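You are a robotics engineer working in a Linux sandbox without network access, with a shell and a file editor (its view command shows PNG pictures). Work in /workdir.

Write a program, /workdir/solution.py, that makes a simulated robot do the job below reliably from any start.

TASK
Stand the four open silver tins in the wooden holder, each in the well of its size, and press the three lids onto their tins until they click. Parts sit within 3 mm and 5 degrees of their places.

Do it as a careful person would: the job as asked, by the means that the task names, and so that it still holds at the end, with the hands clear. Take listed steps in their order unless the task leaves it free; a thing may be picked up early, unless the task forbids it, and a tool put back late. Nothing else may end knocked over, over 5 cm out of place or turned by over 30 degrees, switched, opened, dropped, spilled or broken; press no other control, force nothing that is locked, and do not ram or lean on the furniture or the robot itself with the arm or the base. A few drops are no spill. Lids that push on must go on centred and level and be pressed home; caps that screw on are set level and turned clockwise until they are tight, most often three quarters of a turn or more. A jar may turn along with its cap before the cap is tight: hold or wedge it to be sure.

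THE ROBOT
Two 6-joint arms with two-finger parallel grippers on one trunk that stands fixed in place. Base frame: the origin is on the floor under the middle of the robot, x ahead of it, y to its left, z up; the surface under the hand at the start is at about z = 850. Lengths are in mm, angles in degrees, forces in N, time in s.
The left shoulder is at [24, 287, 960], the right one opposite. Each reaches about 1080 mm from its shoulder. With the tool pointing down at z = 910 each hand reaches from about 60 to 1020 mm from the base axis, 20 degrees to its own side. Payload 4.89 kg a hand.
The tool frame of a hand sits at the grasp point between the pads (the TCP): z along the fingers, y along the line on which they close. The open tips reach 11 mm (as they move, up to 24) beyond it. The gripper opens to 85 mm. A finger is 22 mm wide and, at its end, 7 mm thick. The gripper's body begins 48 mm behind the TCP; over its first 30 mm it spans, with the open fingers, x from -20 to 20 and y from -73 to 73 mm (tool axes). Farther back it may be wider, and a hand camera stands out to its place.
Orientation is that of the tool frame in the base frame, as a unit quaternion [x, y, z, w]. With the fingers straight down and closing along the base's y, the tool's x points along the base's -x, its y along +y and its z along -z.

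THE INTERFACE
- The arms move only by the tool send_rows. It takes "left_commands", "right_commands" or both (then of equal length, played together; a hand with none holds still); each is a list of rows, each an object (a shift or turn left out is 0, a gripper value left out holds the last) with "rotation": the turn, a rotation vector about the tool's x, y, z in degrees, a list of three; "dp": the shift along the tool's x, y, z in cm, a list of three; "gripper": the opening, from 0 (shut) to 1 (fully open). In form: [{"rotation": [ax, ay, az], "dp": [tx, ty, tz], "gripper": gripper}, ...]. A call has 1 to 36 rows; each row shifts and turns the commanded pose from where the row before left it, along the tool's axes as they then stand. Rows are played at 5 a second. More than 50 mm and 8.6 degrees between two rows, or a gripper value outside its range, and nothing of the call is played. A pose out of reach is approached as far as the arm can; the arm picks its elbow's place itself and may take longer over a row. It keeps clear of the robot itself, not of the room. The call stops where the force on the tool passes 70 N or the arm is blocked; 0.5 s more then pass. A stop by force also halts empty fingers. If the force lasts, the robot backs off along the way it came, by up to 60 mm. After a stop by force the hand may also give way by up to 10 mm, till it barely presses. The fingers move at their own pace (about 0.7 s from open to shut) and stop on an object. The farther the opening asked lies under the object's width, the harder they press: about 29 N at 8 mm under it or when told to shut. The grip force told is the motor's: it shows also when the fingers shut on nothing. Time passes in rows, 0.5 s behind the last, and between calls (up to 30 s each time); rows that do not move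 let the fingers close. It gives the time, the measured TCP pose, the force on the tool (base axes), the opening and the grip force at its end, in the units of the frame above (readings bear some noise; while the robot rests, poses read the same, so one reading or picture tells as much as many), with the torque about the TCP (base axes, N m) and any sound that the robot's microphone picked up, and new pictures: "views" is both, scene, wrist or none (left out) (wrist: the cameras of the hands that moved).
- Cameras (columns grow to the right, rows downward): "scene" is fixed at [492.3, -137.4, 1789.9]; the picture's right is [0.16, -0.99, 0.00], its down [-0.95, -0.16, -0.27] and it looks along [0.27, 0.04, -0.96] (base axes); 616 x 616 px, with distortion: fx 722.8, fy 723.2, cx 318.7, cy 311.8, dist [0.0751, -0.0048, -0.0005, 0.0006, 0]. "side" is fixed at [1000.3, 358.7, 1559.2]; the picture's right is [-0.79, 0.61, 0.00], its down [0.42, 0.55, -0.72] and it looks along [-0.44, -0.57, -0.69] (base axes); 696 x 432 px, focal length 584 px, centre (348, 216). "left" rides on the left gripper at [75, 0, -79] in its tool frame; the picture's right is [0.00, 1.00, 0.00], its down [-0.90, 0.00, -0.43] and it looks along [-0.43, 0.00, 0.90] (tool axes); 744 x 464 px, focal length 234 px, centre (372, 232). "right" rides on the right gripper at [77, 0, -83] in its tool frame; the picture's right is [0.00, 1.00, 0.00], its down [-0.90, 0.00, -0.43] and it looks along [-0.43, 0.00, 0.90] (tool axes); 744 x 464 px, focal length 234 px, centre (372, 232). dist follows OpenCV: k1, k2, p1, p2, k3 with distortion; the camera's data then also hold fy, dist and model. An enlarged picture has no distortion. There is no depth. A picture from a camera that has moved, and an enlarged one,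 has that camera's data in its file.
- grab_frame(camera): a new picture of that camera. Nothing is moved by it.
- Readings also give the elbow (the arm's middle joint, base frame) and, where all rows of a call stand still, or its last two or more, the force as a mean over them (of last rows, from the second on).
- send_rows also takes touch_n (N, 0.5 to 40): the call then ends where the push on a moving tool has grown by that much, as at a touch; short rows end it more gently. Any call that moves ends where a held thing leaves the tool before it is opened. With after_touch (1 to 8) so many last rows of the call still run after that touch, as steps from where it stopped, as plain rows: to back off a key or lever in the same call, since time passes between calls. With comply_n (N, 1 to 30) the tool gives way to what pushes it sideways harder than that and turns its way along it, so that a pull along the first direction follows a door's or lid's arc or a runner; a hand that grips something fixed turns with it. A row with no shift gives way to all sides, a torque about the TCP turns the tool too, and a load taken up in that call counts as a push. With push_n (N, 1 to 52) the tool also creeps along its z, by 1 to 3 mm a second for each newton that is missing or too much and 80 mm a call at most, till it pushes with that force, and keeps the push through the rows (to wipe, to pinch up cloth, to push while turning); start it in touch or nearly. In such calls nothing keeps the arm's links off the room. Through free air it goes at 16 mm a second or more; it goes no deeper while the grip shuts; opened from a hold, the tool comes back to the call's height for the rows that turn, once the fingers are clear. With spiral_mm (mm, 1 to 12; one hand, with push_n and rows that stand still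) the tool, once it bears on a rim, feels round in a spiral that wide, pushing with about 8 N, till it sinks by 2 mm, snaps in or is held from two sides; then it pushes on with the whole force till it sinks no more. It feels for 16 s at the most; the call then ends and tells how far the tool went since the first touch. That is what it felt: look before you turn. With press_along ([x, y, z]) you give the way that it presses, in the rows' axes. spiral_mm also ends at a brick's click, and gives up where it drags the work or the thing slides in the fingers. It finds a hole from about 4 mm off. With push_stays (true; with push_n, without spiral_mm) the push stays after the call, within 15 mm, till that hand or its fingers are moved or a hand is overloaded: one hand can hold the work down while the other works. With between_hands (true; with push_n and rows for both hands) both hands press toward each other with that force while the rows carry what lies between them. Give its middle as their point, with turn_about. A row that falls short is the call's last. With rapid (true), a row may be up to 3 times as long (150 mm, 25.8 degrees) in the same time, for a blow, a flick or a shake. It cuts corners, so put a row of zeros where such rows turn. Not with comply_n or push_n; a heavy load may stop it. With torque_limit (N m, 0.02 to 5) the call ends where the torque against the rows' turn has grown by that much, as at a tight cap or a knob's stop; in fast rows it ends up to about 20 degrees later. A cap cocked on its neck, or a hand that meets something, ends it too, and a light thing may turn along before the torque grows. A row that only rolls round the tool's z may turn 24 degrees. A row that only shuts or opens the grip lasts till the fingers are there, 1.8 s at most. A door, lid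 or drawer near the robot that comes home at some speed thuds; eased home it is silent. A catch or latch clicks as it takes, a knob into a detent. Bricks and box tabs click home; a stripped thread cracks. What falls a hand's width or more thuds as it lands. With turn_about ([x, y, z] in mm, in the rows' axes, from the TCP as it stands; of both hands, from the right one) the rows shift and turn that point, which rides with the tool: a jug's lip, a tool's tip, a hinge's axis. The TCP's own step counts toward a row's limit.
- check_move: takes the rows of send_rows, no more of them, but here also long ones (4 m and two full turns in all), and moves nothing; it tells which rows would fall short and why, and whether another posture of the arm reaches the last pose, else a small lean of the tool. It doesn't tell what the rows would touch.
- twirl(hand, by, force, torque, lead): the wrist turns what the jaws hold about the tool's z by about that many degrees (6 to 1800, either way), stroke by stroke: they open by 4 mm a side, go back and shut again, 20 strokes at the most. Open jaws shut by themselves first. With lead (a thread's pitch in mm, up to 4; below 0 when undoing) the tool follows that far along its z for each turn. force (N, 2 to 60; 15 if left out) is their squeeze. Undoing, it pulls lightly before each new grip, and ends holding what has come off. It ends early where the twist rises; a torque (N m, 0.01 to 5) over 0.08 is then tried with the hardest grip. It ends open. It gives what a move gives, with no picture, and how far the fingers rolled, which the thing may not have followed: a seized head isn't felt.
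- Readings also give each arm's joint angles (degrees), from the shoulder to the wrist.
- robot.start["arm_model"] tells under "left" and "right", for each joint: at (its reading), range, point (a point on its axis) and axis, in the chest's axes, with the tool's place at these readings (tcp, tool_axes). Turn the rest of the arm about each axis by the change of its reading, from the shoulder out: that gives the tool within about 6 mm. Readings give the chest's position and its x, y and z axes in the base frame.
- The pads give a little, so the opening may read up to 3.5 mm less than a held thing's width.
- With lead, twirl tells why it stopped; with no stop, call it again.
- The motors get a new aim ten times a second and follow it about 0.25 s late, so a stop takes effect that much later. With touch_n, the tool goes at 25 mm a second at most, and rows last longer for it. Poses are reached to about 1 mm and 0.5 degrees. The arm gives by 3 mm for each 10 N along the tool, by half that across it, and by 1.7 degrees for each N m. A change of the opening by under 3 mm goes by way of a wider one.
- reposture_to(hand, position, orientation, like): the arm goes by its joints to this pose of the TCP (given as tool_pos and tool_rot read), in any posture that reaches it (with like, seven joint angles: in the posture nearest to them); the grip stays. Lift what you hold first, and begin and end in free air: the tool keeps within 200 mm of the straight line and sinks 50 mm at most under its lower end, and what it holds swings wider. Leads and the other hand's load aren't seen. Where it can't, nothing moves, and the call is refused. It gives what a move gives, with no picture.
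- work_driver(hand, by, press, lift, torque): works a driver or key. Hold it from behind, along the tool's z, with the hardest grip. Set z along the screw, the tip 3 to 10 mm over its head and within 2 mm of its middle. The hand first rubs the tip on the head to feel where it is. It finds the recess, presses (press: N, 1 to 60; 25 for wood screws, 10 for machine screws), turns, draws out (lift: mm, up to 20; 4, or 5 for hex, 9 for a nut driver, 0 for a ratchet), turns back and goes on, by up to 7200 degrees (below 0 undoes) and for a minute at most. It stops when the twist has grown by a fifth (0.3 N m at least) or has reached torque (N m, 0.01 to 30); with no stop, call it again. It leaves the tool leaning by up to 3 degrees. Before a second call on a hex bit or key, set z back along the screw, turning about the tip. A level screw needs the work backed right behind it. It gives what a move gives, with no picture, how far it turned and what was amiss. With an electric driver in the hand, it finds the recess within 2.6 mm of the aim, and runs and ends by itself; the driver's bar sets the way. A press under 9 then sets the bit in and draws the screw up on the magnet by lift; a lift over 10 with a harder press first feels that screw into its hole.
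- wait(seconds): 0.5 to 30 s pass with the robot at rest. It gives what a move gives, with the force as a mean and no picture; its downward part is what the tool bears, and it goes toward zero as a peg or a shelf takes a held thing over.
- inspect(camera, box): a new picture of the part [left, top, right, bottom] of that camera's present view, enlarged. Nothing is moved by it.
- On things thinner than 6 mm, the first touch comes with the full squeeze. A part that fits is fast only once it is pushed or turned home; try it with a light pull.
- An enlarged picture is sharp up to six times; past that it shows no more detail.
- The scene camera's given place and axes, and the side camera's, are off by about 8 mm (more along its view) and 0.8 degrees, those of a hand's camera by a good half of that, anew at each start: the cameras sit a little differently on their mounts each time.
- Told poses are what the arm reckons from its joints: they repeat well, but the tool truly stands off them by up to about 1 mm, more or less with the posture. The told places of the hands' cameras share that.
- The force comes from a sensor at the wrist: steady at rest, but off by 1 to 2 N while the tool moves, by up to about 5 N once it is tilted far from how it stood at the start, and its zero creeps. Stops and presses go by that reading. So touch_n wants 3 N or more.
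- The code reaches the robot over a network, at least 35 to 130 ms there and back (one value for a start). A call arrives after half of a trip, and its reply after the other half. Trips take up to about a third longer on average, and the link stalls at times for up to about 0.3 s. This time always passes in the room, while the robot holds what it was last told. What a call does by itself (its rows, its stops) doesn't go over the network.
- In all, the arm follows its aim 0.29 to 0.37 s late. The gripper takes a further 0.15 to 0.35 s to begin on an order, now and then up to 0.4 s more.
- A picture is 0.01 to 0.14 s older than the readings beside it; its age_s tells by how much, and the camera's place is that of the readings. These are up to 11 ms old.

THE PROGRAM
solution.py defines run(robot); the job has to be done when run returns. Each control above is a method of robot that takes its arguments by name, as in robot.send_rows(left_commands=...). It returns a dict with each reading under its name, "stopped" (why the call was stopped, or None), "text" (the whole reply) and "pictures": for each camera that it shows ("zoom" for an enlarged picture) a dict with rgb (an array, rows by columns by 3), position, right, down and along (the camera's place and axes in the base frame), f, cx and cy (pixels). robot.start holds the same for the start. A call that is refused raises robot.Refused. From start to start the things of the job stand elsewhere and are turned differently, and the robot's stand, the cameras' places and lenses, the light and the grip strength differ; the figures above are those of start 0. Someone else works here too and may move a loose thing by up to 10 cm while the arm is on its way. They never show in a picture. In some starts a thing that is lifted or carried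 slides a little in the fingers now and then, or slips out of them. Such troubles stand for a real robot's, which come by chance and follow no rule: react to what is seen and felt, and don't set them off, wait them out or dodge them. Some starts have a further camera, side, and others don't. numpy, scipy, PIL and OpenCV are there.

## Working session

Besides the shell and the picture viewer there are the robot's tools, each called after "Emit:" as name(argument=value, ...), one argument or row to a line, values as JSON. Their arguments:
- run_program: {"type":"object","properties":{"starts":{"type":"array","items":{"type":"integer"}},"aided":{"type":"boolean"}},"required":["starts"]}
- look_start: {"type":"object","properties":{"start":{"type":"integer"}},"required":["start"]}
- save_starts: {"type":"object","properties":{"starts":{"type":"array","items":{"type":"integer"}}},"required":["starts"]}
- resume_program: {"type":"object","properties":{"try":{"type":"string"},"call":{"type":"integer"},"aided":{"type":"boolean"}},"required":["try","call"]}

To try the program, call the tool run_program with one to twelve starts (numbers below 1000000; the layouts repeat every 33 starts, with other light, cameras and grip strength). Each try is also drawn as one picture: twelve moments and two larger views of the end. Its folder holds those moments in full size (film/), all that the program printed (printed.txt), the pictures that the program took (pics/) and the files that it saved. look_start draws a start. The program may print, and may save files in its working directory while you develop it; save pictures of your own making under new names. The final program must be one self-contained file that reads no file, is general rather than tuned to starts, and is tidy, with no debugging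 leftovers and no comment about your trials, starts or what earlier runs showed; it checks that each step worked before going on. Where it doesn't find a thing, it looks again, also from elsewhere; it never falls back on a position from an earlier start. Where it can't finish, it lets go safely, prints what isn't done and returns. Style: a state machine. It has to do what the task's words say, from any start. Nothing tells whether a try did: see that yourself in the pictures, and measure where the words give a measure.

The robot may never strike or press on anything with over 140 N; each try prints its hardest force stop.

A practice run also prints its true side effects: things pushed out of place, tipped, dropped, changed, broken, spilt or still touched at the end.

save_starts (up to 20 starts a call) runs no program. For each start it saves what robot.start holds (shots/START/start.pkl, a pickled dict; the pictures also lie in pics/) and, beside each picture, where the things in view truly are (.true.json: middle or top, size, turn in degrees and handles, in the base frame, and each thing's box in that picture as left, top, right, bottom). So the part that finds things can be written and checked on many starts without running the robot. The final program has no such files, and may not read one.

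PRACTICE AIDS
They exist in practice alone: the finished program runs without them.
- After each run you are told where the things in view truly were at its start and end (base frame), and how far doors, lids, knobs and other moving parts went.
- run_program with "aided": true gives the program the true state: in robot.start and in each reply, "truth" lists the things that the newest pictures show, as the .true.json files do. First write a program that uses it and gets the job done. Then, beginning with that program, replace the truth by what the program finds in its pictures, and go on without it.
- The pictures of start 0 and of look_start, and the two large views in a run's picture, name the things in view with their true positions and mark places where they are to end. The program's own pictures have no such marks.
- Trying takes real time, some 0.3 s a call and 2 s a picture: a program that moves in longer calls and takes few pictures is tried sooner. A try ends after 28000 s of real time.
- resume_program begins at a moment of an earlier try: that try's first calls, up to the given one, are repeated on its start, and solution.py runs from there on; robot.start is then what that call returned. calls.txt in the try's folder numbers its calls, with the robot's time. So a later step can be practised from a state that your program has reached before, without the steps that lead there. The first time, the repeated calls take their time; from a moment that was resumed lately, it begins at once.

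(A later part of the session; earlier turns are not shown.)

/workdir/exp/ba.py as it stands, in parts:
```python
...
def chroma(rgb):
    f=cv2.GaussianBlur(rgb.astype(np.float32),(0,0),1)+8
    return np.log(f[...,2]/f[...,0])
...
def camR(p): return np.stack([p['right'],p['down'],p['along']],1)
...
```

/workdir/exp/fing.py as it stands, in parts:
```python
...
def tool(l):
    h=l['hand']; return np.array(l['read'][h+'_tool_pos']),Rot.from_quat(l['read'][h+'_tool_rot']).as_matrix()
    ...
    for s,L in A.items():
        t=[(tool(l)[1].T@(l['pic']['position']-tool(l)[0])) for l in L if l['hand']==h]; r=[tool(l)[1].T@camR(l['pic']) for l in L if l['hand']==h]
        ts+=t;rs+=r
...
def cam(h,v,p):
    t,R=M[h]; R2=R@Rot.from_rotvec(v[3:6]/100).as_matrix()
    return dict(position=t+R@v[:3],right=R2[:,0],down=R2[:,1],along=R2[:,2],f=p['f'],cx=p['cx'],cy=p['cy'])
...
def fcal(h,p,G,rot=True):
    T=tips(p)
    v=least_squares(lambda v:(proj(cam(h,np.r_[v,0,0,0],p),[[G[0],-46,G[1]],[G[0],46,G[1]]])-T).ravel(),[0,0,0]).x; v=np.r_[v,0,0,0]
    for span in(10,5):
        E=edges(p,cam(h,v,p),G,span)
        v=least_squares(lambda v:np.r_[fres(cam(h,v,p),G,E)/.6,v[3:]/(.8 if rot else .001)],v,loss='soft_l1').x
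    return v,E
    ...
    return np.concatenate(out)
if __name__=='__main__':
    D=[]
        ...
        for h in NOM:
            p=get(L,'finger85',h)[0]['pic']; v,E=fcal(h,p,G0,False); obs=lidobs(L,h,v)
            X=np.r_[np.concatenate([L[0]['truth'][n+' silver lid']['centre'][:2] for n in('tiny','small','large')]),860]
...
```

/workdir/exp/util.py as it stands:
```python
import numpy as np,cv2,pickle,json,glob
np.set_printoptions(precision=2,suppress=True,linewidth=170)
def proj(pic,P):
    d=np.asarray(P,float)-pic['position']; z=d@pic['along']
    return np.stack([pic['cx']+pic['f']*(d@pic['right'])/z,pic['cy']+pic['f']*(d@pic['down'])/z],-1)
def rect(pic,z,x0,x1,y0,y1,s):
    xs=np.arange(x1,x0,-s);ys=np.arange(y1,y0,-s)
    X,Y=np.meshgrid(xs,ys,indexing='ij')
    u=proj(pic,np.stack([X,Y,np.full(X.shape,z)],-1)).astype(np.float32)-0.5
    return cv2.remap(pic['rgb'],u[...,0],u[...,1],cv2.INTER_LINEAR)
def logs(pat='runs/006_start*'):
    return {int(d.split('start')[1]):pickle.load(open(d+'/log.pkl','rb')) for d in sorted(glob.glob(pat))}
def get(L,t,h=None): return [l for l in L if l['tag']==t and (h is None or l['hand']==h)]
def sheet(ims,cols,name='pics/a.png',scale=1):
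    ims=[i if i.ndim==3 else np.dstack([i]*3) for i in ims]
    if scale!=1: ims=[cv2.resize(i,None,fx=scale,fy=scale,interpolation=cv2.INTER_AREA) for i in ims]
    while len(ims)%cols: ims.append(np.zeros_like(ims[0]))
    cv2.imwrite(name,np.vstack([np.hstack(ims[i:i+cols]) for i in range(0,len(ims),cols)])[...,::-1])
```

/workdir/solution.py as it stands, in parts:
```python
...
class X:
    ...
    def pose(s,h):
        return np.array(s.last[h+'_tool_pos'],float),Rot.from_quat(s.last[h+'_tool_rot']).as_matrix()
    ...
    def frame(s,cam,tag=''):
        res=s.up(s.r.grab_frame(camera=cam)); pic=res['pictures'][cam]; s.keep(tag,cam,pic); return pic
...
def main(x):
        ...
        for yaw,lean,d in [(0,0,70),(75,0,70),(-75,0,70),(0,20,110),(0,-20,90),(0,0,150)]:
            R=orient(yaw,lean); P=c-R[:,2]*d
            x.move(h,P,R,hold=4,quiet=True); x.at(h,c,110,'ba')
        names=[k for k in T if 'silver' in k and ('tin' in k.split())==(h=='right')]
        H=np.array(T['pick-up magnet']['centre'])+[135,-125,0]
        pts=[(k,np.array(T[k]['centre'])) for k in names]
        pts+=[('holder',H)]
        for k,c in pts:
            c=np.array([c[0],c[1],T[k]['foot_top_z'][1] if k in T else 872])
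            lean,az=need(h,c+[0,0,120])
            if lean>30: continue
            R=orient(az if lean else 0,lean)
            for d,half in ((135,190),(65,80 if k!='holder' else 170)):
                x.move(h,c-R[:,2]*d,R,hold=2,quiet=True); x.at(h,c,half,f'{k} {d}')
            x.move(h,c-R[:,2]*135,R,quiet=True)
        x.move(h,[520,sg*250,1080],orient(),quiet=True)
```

View /workdir/pics/a.png

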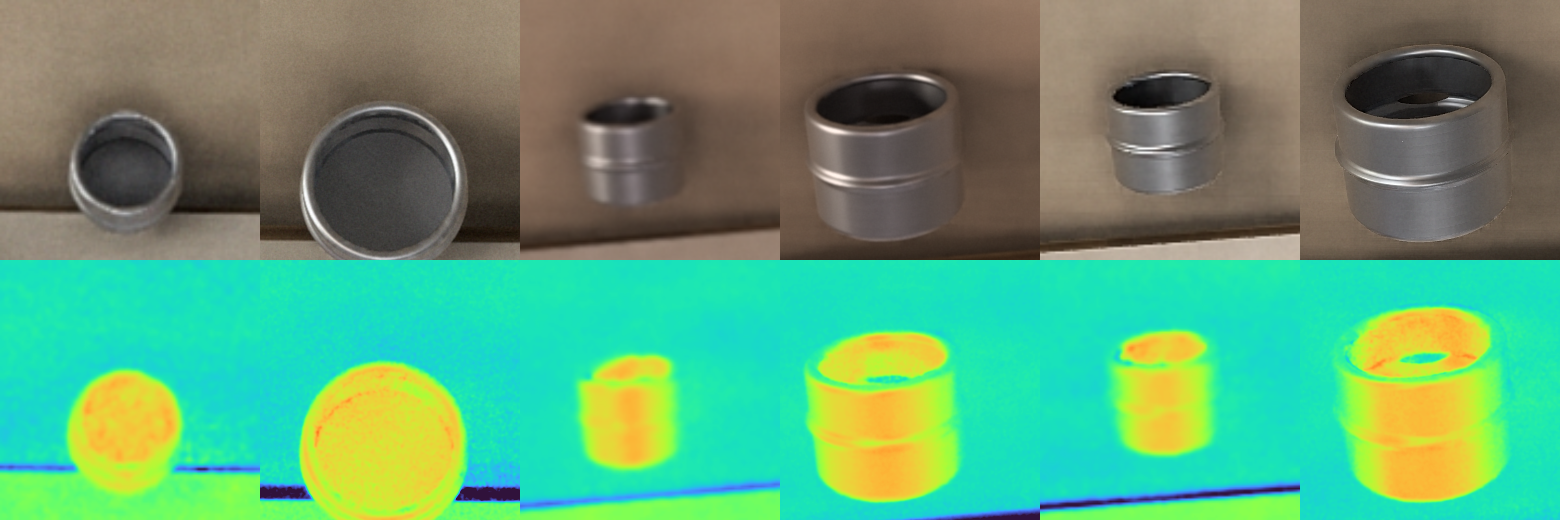

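```bash
mkdir -p /workdir/src; cd /workdir
cat > src/a_vision.py <<'E'
"""Stand four open tins in their wells in the wooden holder and press the three lids on.

Everything is found with the hand cameras, which are first calibrated on the robot's own fingers.
Lengths are in mm, angles in degrees and forces in N; poses are in the base frame.
"""
import math
from dataclasses import dataclass, field, replace

import cv2
import numpy as np
from scipy.ndimage import gaussian_filter1d, map_coordinates
from scipy.optimize import least_squares
from scipy.spatial.transform import Rotation

# ---------------------------------------------------------------------------------------------
# The things of the job
# ---------------------------------------------------------------------------------------------

TABLE_Z = 850.0
BOARD_Z = TABLE_Z + 12.0
HOLDER_Z = TABLE_Z + 22.0
WELL_FLOOR_Z = HOLDER_Z - 8.5
HOLDER_HALF = 72.0
WELL_PLAY = 0.9             # a well's radius less its tin's
LID_RISE = 1.0              # a lid that is home stands this far above its tin's rim
BOWL_RADIUS, BOWL_Z = 52.0, BOARD_Z + 56.0
UP = np.array([0.0, 0.0, 1.0])


@dataclass(frozen=True)
class Kind:
    size: str
    is_lid: bool
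    radius: float           # where the fingers hold it
    height: float
    face_radius: float      # of the silver disc that it shows from above

    def __str__(self):
        return f"{self.size} {'lid' if self.is_lid else 'tin'}"


TINS = {"large": Kind("large", False, 26.7, 24.0, 26.6), "medium": Kind("medium", False, 20.2, 19.0, 20.0),
        "small": Kind("small", False, 16.7, 21.0, 16.5), "tiny": Kind("tiny", False, 13.4, 21.0, 13.2)}
LIDS = {"large": Kind("large", True, 28.4, 10.0, 27.4), "small": Kind("small", True, 18.3, 10.0, 17.2),
        "tiny": Kind("tiny", True, 15.0, 10.0, 13.9)}
KINDS = [*TINS.values(), *LIDS.values()]
WELLS = {"large": (36.0, -36.0), "medium": (36.0, 36.0), "small": (-36.0, -36.0), "tiny": (-36.0, 36.0)}


@dataclass
class Part:
    """A tin or lid: its middle, and the axis that points up when it stands the right way."""
    kind: Kind
    centre: np.ndarray
    axis: np.ndarray = field(default_factory=UP.copy)
    misfit: float = 0.0

    @property
    def tilt(self):
        return angle_between(self.axis, UP)

    @property
    def top(self):
        return self.centre + self.axis * self.kind.height / 2

    @property
    def foot(self):
        return self.centre - self.axis * self.kind.height / 2

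    @property
    def half_height(self):
        """How far it extends above and below its middle."""
        cos = abs(self.axis[2])
        return self.kind.height / 2 * cos + self.kind.radius * math.sqrt(max(0.0, 1 - cos * cos))

    def outline(self, margin=0.0):
        ring = circle(self.axis, 24) * (self.kind.radius + margin)
        return np.vstack([self.top + self.axis * margin + ring, self.foot - self.axis * margin + ring])

    def moved(self, rotation, shift):
        return replace(self, centre=rotation @ self.centre + shift, axis=rotation @ self.axis)


@dataclass
class Holder:
    centre: np.ndarray      # of its top face
    yaw: float

    def place(self, xy):
        xy = np.asarray(xy, float)
        return self.centre + np.concatenate([xy, np.zeros(xy.shape[:-1] + (1,))], -1) @ turn(UP, self.yaw).T

    def well(self, size):
        return self.place(WELLS[size])

    def corners(self):
        return self.place(HOLDER_HALF * np.array([[1, 1], [-1, 1], [-1, -1], [1, -1]]))


# ---------------------------------------------------------------------------------------------
# Geometry
# ---------------------------------------------------------------------------------------------

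def unit(v):
    return v / np.linalg.norm(v, axis=-1, keepdims=True)


def angle_between(a, b):
    return math.degrees(math.acos(np.clip(unit(a) @ unit(b), -1, 1)))


def turn(axis, degrees):
    return Rotation.from_rotvec(np.asarray(axis, float) * math.radians(degrees)).as_matrix()


def heading(degrees):
    return np.array([math.cos(math.radians(degrees)), math.sin(math.radians(degrees)), 0.0])


def bearing(v):
    return math.degrees(math.atan2(v[1], v[0]))


def wrap(degrees):
    return (degrees + 180.0) % 360.0 - 180.0


def flat_distance(a, b):
    return math.hypot(a[0] - b[0], a[1] - b[1])


def square_to(axis):
    """Two unit vectors square to an axis (or to each of several axes)."""
    helper = np.where(np.abs(axis[..., 2:]) > 0.9, [0.0, 1.0, 0.0], UP)
    first = unit(np.cross(helper, axis))
    return first, np.cross(axis, first)


def circle(axis, count):
    first, second = square_to(axis)
    angles = np.linspace(0, 2 * np.pi, count, endpoint=False)[:, None]
    return np.cos(angles) * first + np.sin(angles) * second


def lattice(xs, ys, zs):
    return np.stack(np.meshgrid(xs, ys, zs, indexing="ij"), -1).reshape(-1, 3).astype(float)


def disc_kernel(diameter):
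    return cv2.getStructuringElement(cv2.MORPH_ELLIPSE, (diameter, diameter))


# ---------------------------------------------------------------------------------------------
# Seeing
# ---------------------------------------------------------------------------------------------

SILVER = 0.33               # the tint of the tins; the table's is 0, the board's about 0.16, the holder's -0.27


class View:
    """A picture with its camera's pose. Its layers are tint (blue over red, against the table's)
    and light (brightness); both are logarithms, and NaN where the picture is hidden."""

    def __init__(self, picture, origin, axes, table_tint=0.0):
        rgb = cv2.GaussianBlur(picture["rgb"].astype(np.float32), (0, 0), 1.0) + 8.0
        self.tint = np.log(rgb[..., 2] / rgb[..., 0]) - np.float32(table_tint)
        self.light = np.log(rgb.mean(2))
        self.origin, self.axes = origin, axes
        self.focal, self.middle = picture["f"], np.array([picture["cx"], picture["cy"]]) - 0.5

    def pixels(self, points):
        local = (points - self.origin) @ self.axes
        return self.middle + self.focal * local[..., :2] / np.maximum(local[..., 2:], 1.0)

    def sample(self, layer, points):
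        px = self.pixels(points)
        return map_coordinates(layer, [px[..., 1], px[..., 0]], order=1, cval=np.nan)

    def sees(self, points):
        return np.isfinite(self.sample(self.tint, np.atleast_2d(points)))

    def hide(self, points):
        """Blank what lies behind the convex body that these points span."""
        mask = np.zeros(self.tint.shape, np.uint8)
        px = np.clip(self.pixels(points), -5000, 5000).round().astype(np.int32)
        cv2.fillConvexPoly(mask, cv2.convexHull(px), 1)
        self.tint[mask > 0] = self.light[mask > 0] = np.nan

    def onto(self, points, anchor, normal=UP):
        """Slide points along their lines of sight onto a plane."""
        rays = points - self.origin
        return self.origin + rays * (((anchor - self.origin) @ normal) / (rays @ normal))[..., None]

    def edges(self, layer, points, outward, span, least):
        """Near each point, where the layer falls most steeply going outward; and whether that place
        could be seen and whether it has an edge of at least that slope per mm."""
        offsets = np.linspace(-span - 0.5, span + 0.5, 61)
        step = offsets[1] - offsets[0]
        profiles = self.sample(layer, points[:, None] + offsets[None, :, None] * outward[:, None])
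        seen = np.isfinite(profiles).all(1)
        slopes = -gaussian_filter1d(np.nan_to_num(profiles), max(1.0, 0.25 / step), axis=1, order=1, mode="nearest")
        rows, best = np.arange(len(points)), slopes[:, 2:-2].argmax(1) + 2
        before, peak, after = slopes[rows, best - 1], slopes[rows, best], slopes[rows, best + 1]
        fine = np.clip(0.5 * (before - after) / np.minimum(before - 2 * peak + after, -1e-9), -1, 1)
        found = points + outward * (offsets[best] + step * fine)[:, None]
        return found, seen, seen & (peak / step > least)


class Grid:
    """A rectangle of the table, seen from above."""

    def __init__(self, low, high, step):
        self.low, self.step = np.array(low, float), step
        self.xs, self.ys = (np.arange(a, b, step) for a, b in zip(low, high))
        self.shape = len(self.xs), len(self.ys)

    def points(self, z):
        return lattice(self.xs, self.ys, [z]).reshape(*self.shape, 3)

    def cells(self, points):
        index = np.round((points[..., :2] - self.low) / self.step).astype(int)
        return tuple(np.clip(index[..., k], 0, self.shape[k] - 1) for k in (0, 1))

    def mask(self, points):
        """The cells under the convex body that these points span."""
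        mask = np.zeros(self.shape, np.uint8)
        corners = np.round((points[:, :2] - self.low) / self.step).astype(np.int32)[:, ::-1]
        cv2.fillConvexPoly(mask, cv2.convexHull(np.ascontiguousarray(corners)), 1)
        return mask > 0


WORK_AREA = Grid((380, -620), (1080, 560), 2.0)


def silver_share(view, grid, z):
    """From above: 0 on the ground around, 1 on bright metal, NaN where hidden."""
    tint = view.sample(view.tint, grid.points(z))
    hidden = ~np.isfinite(tint)
    filled = cv2.GaussianBlur(np.where(hidden, 0.0, tint).astype(np.float32), (0, 0), 0.6)
    kernel = disc_kernel(int(72 / grid.step) | 1)
    lowest = cv2.erode(np.where(hidden, 1.0, cv2.medianBlur(filled, 5)).astype(np.float32), kernel)
    ground = np.clip(cv2.dilate(np.where(hidden, -1.0, lowest).astype(np.float32), kernel), 0.0, SILVER - 0.13)
    return np.where(hidden, np.nan, (filled - ground) / (SILVER - ground))


def silver_spots(view):
    """The middles (at a tin's height) and radii of the silver patches that could be a tin or lid."""
    z = BOARD_Z + 8
    mask = (np.nan_to_num(silver_share(view, WORK_AREA, z)) > 0.55).astype(np.uint8)
    mask = cv2.morphologyEx(cv2.morphologyEx(mask, cv2.MORPH_CLOSE, disc_kernel(3)), cv2.MORPH_OPEN, disc_kernel(3))
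    depth = cv2.distanceTransform(mask, cv2.DIST_L2, 5) * WORK_AREA.step
    points, spots = WORK_AREA.points(z), []
    while depth.max() > 5.0:
        cell = np.unravel_index(depth.argmax(), depth.shape)
        radius = float(depth[cell])
        near = np.linalg.norm(points - points[cell], axis=-1) < 1.3 * radius + 5
        if radius < 35:
            spots.append((points[near & (mask > 0)].mean(0), radius))
        depth[near] = 0
    return spots


@dataclass
class Disc:
    centre: np.ndarray
    radius: float
    axis: np.ndarray
    share: float            # how much of the outline that is in sight lies on the circle


def fit_disc(views, centre, radius, spans, free="xyr", axis=UP, hinge=None):
    """Fit a circle to the outline of a silver face. Free may name x, y, z, r and t (tilt about hinge)."""
    chosen = ["xyzrt".index(name) for name in free]
    state = np.array([*centre, radius, 0.0])

    def unpack(values):
        full = state.copy()
        full[chosen] = values
        return full[:3], full[3], axis if hinge is None else turn(hinge, full[4]) @ axis

    def misses(values, traces):
        middle, size, normal = unpack(values)
        return np.concatenate([np.linalg.norm(view.onto(points, middle, normal) - middle, axis=1) - size
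                               for view, points in traces])

    for span in spans:
        middle, size, normal = unpack(state[chosen])
        outward, traces, in_sight = circle(normal, 72), [], 0
        for view in views:
            found, seen, good = view.edges(view.tint, middle + size * outward, outward, span, 0.02)
            if good.sum() < 24:
                return None
            traces.append((view, found[good]))
            in_sight += seen.sum()
        fit = least_squares(misses, state[chosen], args=(traces,), loss="cauchy", f_scale=0.15 + 0.08 * span)
        state[chosen] = fit.x
        if not 8 < state[3] < 34 or np.linalg.norm(state[:3] - centre) > 30:
            return None
    tolerance = 0.25 + 0.0015 * np.linalg.norm(views[0].origin - state[:3])
    return Disc(*unpack(state[chosen]), float((np.abs(fit.fun) < tolerance).sum() / in_sight))


def roughness(views, disc):
    """How much the brightness varies along the radius near the edge: large for an open mouth."""
    outward = circle(disc.axis, 48)
    points = disc.centre + outward[:, None] * (disc.radius - np.linspace(1.0, 5.0, 9))[None, :, None]
    spread = np.concatenate([np.ptp(view.sample(view.light, points), axis=1) for view in views])
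    return float(np.nanmedian(spread))


def meeting_point(first, a, second, b):
    """Where the lines of sight through a and b come closest, and the gap between them there."""
    u, v = unit(a - first.origin), unit(b - second.origin)
    s, t = np.linalg.lstsq(np.stack([u, -v], 1), second.origin - first.origin, rcond=None)[0]
    p, q = first.origin + s * u, second.origin + t * v
    return (p + q) / 2, float(np.linalg.norm(p - q))


def silver_things(first, second):
    """Match the silver patches of two views: returns the level discs, and the places of the others."""
    discs, others, partners = [], [], silver_spots(second)
    for a, radius in silver_spots(first):
        matches = [meeting_point(first, a, second, b) for b, _ in partners]
        matches = [(gap, point) for point, gap in matches if gap < 7 and TABLE_Z - 15 < point[2] < TABLE_Z + 65]
        if not matches:
            continue
        point = min(matches, key=lambda match: match[0])[1]
        fits = [fit_disc([first, second], point, start, (5.0, 2.5, 1.5), "xyzr") for start in (radius, radius + 4)]
        disc = max(filter(None, fits), key=lambda fit: fit.share, default=None)
        if disc and disc.share > 0.7:
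            if all(flat_distance(disc.centre, other.centre) > 5 for other in discs):
                discs.append(disc)
        else:
            others.append(point)
    return discs, others
E
cat > exp/t_vis.py <<'E'
import sys; sys.path.insert(0,'exp'); sys.path.insert(0,'src')
from a_vision import *
import fing
from util import logs,get,sheet
import pickle,time
A=fing.A; G=np.array([9.3,10.1,43.2,-11.6,11.75,49.56]); CAL={}
def tip(w): return float(np.interp(w,[0,15,28,36,45,57,70,85],[24.1,24.6,24.1,23.2,22,19.8,16.4,11]))
def view(s,l):
    h=l['hand']
    if (s,h) not in CAL:
        p=get(A[s],'finger85',h)[0]['pic']; v,_=fing.fcal(h,p,G); c=fing.cam(h,v,p)
        CAL[s,h]=(c['position'],fing.camR(c),np.median(fing.chroma(p['rgb'])[:200]))
    t,Rc,t0=CAL[s,h]; P,R=fing.tool(l); V=View(l['pic'],P+R@t,R@Rc,t0); w=l['read'][h+'_width']
    for sg in(-1,1):
        V.hide(P+np.vstack([lattice([-12,12],sg*(w/2+np.array([0,8])),[tip(w)+.5,-30]),lattice([-9,9],[sg*(w/2+15)],[tip(w)-7,-30])])@R.T)
        V.hide(P+lattice([-20,20],sg*np.array([w/2+5,75]),[tip(w)-30,-60])@R.T)
    return V
def truth(l,c):
    ts=[t for n,t in l['truth'].items() if 'size' in t]
    t=min(ts,key=lambda t:flat_distance(t['centre'],c)); return t if flat_distance(t['centre'],c)<15 else None
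if __name__=='__main__':
  for s,L in A.items():
    for h in('right','left'):
        a,b=get(L,'survey0',h)[0],get(L,'survey1',h)[0]; V=[view(s,a),view(s,b)]; t0=time.time()
        D,O=silver_things(*V); print(s,h,'%.1fs'%(time.time()-t0),'others',[(o.round().tolist(),(truth(b,o) or {}).get('name')) for o in O])
        for d in D:
            t=truth(b,d.centre)
            print('    ',t['name'].replace('silver ','') if t else ('??',d.centre), d.centre-[*t['centre'][:2],t['foot_top_z'][1]] if t else '','r %.2f sh %.2f rough %.2f'%(d.radius,d.share,roughness(V,d)))
E
python3 exp/t_vis.py quat
```

```text
0 right 0.3s others [([717.0, -332.0, 852.0], 'tiny silver tin')]
     large tin [-2.12  1.23  1.24] r 26.53 sh 0.86 rough 0.60
     large lid [-0.47  0.66  0.46] r 27.38 sh 1.00 rough 0.04
     disc tin [-1.35  0.52  0.78] r 20.01 sh 0.97 rough 0.55
     small tin [-2.02  0.84  0.86] r 15.93 sh 0.75 rough 0.57
     small lid [-1.05  1.35 -0.64] r 17.35 sh 0.99 rough 0.11
     tiny lid [-1.04  0.7   0.89] r 14.22 sh 1.00 rough 0.22
0 left 0.3s others [([944.0, -241.0, 840.0], None), ([981.0, 87.0, 852.0], 'blue binder clip'), ([950.0, 177.0, 864.0], None)]
     large lid [-0.77 -0.38 -1.74] r 27.76 sh 1.00 rough 0.14
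     small lid [-1.82 -0.14 -1.1 ] r 17.56 sh 1.00 rough 0.13
     tiny lid [-1.48 -0.23 -0.43] r 14.47 sh 0.86 rough 0.21
14 right 0.3s others [([965.0, -188.0, 861.0], None), ([883.0, -370.0, 858.0], None), ([979.0, -205.0, 851.0], None)]
     large tin [ 1.29 -0.28 -2.77] r 26.71 sh 0.87 rough 0.52
     disc tin [ 0.04  1.39 -3.76] r 20.12 sh 0.94 rough 0.35
     small tin [ 0.95  1.67 -3.08] r 16.55 sh 0.77 rough 0.50
     tiny tin [-0.22  1.53 -3.99] r 13.18 sh 1.00 rough 0.47
     ('??', array([ 984.91, -391.  ,  861.  ]))  r 24.91 sh 0.83 rough 0.13
14 left 0.5s others [([939.0, 325.0, 858.0], None), ([961.0, -189.0, 867.0], None), ([934.0, 237.0, 855.0], 'blue binder clip'), ([963.0, -199.0, 872.0], None), ([874.0, 309.0, 899.0], None)]
     large lid [-0.15 -0.62 -3.12] r 27.49 sh 0.99 rough 0.08
     disc tin [-0.68 -1.08 -0.58] r 20.04 sh 1.00 rough 0.69
     small lid [ 0.59  0.69 -3.86] r 17.22 sh 1.00 rough 0.05
     small tin [-0.73 -0.85  0.28] r 16.32 sh 0.92 rough 0.63
     tiny tin [-0.05 -1.34 -0.54] r 13.09 sh 1.00 rough 0.77
     tiny lid [-0.12 -1.48 -3.9 ] r 14.01 sh 1.00 rough 0.27
15 right 0.3s others []
     large tin [-0.82 -0.44  0.04] r 26.57 sh 0.82 rough 0.66
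     large lid [-0.08  0.2  -1.67] r 27.42 sh 1.00 rough 0.04
     disc tin [-0.43 -0.36 -0.62] r 20.00 sh 0.99 rough 0.56
     small tin [-0.66 -0.69  0.09] r 16.38 sh 0.88 rough 0.68
     tiny lid [ 0.12 -0.43 -1.32] r 14.00 sh 1.00 rough 0.12
     small lid [-0.84 -0.1  -0.56] r 17.05 sh 1.00 rough 0.05
     tiny tin [-0.66 -0.31 -0.04] r 13.01 sh 1.00 rough 0.80
15 left 0.2s others [([984.0, 88.0, 853.0], 'blue binder clip')]
     large lid [-0.29  0.18 -0.98] r 27.51 sh 1.00 rough 0.09
     small lid [ 0.24  0.46 -1.82] r 17.34 sh 1.00 rough 0.09
     tiny lid [ 0.02 -0.29 -1.02] r 13.93 sh 1.00 rough 0.12
17 right 0.5s others [([878.0, -316.0, 866.0], None), ([958.0, -137.0, 869.0], None), ([675.0, -144.0, 872.0], 'tiny silver tin'), ([962.0, -337.0, 869.0], None)]
     large tin [ 0.68 -0.45  0.66] r 26.44 sh 0.97 rough 0.38
     disc tin [ 0.7  -0.93  0.36] r 19.74 sh 1.00 rough 0.38
     small tin [ 0.39 -1.07  1.15] r 16.06 sh 0.88 rough 0.44
17 left 0.4s others [([929.0, 286.0, 860.0], 'blue binder clip'), ([934.0, 372.0, 863.0], None)]
     large lid [-0.64 -1.48 -0.97] r 27.24 sh 1.00 rough 0.04
     large tin [-0.38 -0.4   0.27] r 26.42 sh 0.98 rough 0.55
     disc tin [-0.35 -0.4  -0.22] r 19.77 sh 0.99 rough 0.63
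     small tin [-0.75 -0.21  0.46] r 16.05 sh 0.95 rough 0.56
     small lid [-0.15 -1.43 -0.75] r 17.14 sh 1.00 rough 0.12
     tiny lid [-0.4  -1.16 -1.99] r 13.91 sh 1.00 rough 0.24
22 right 0.4s others [([963.0, -291.0, 860.0], None), ([924.0, 132.0, 862.0], None)]
     large tin [-3.    0.72  1.43] r 26.35 sh 0.91 rough 0.51
     disc tin [-2.54  0.19  0.21] r 20.01 sh 0.94 rough 0.46
     small tin [-2.11 -0.46 -0.32] r 16.35 sh 0.88 rough 0.57
     small lid [-1.51 -1.63 -0.38] r 16.91 sh 1.00 rough 0.06
     tiny lid [-1.39 -0.45 -0.41] r 13.85 sh 0.95 rough 0.11
     tiny tin [-2.04  0.23  1.45] r 13.06 sh 0.97 rough 0.61
22 left 0.6s others [([891.0, 238.0, 862.0], None), ([936.0, 223.0, 859.0], None), ([828.0, 268.0, 907.0], None), ([933.0, 137.0, 855.0], 'blue binder clip'), ([860.0, 308.0, 909.0], None), ([871.0, 324.0, 842.0], None), ([818.0, 303.0, 898.0], None), ([831.0, 333.0, 863.0], None), ([822.0, 271.0, 872.0], None)]
     large lid [-0.99 -0.48  0.61] r 27.38 sh 0.96 rough 0.13
     small lid [-0.8  -0.24 -0.02] r 17.20 sh 0.99 rough 0.24
     small tin [-1.8   0.4   0.91] r 16.40 sh 0.95 rough 0.94
     tiny lid [-0.79  1.08  1.37] r 14.02 sh 1.00 rough 0.22
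9 right 0.4s others [([930.0, -137.0, 879.0], 'small silver tin'), ([724.0, -261.0, 866.0], 'tiny silver tin'), ([979.0, 140.0, 852.0], None)]
     large tin [-1.07 -0.47 -2.22] r 26.49 sh 0.74 rough 0.57
     disc tin [-1.42 -0.04 -2.04] r 19.95 sh 0.92 rough 0.52
     small lid [-1.21  1.13 -3.33] r 17.34 sh 1.00 rough 0.07
     tiny lid [-1.97  0.45 -3.12] r 14.01 sh 0.95 rough 0.15
9 left 0.3s others [([866.0, -187.0, 840.0], None), ([977.0, 137.0, 858.0], 'blue binder clip'), ([962.0, 278.0, 849.0], None), ([928.0, 263.0, 865.0], None), ([912.0, 221.0, 875.0], None)]
     large lid [-0.73 -0.36  0.51] r 27.29 sh 0.97 rough 0.13
     small lid [-1.37  0.47  1.83] r 17.09 sh 1.00 rough 0.16
     small tin [-4.81  3.38  4.02] r 14.92 sh 0.76 rough 0.49
     tiny lid [-1.58  1.29  2.79] r 13.76 sh 0.97 rough 0.22
```

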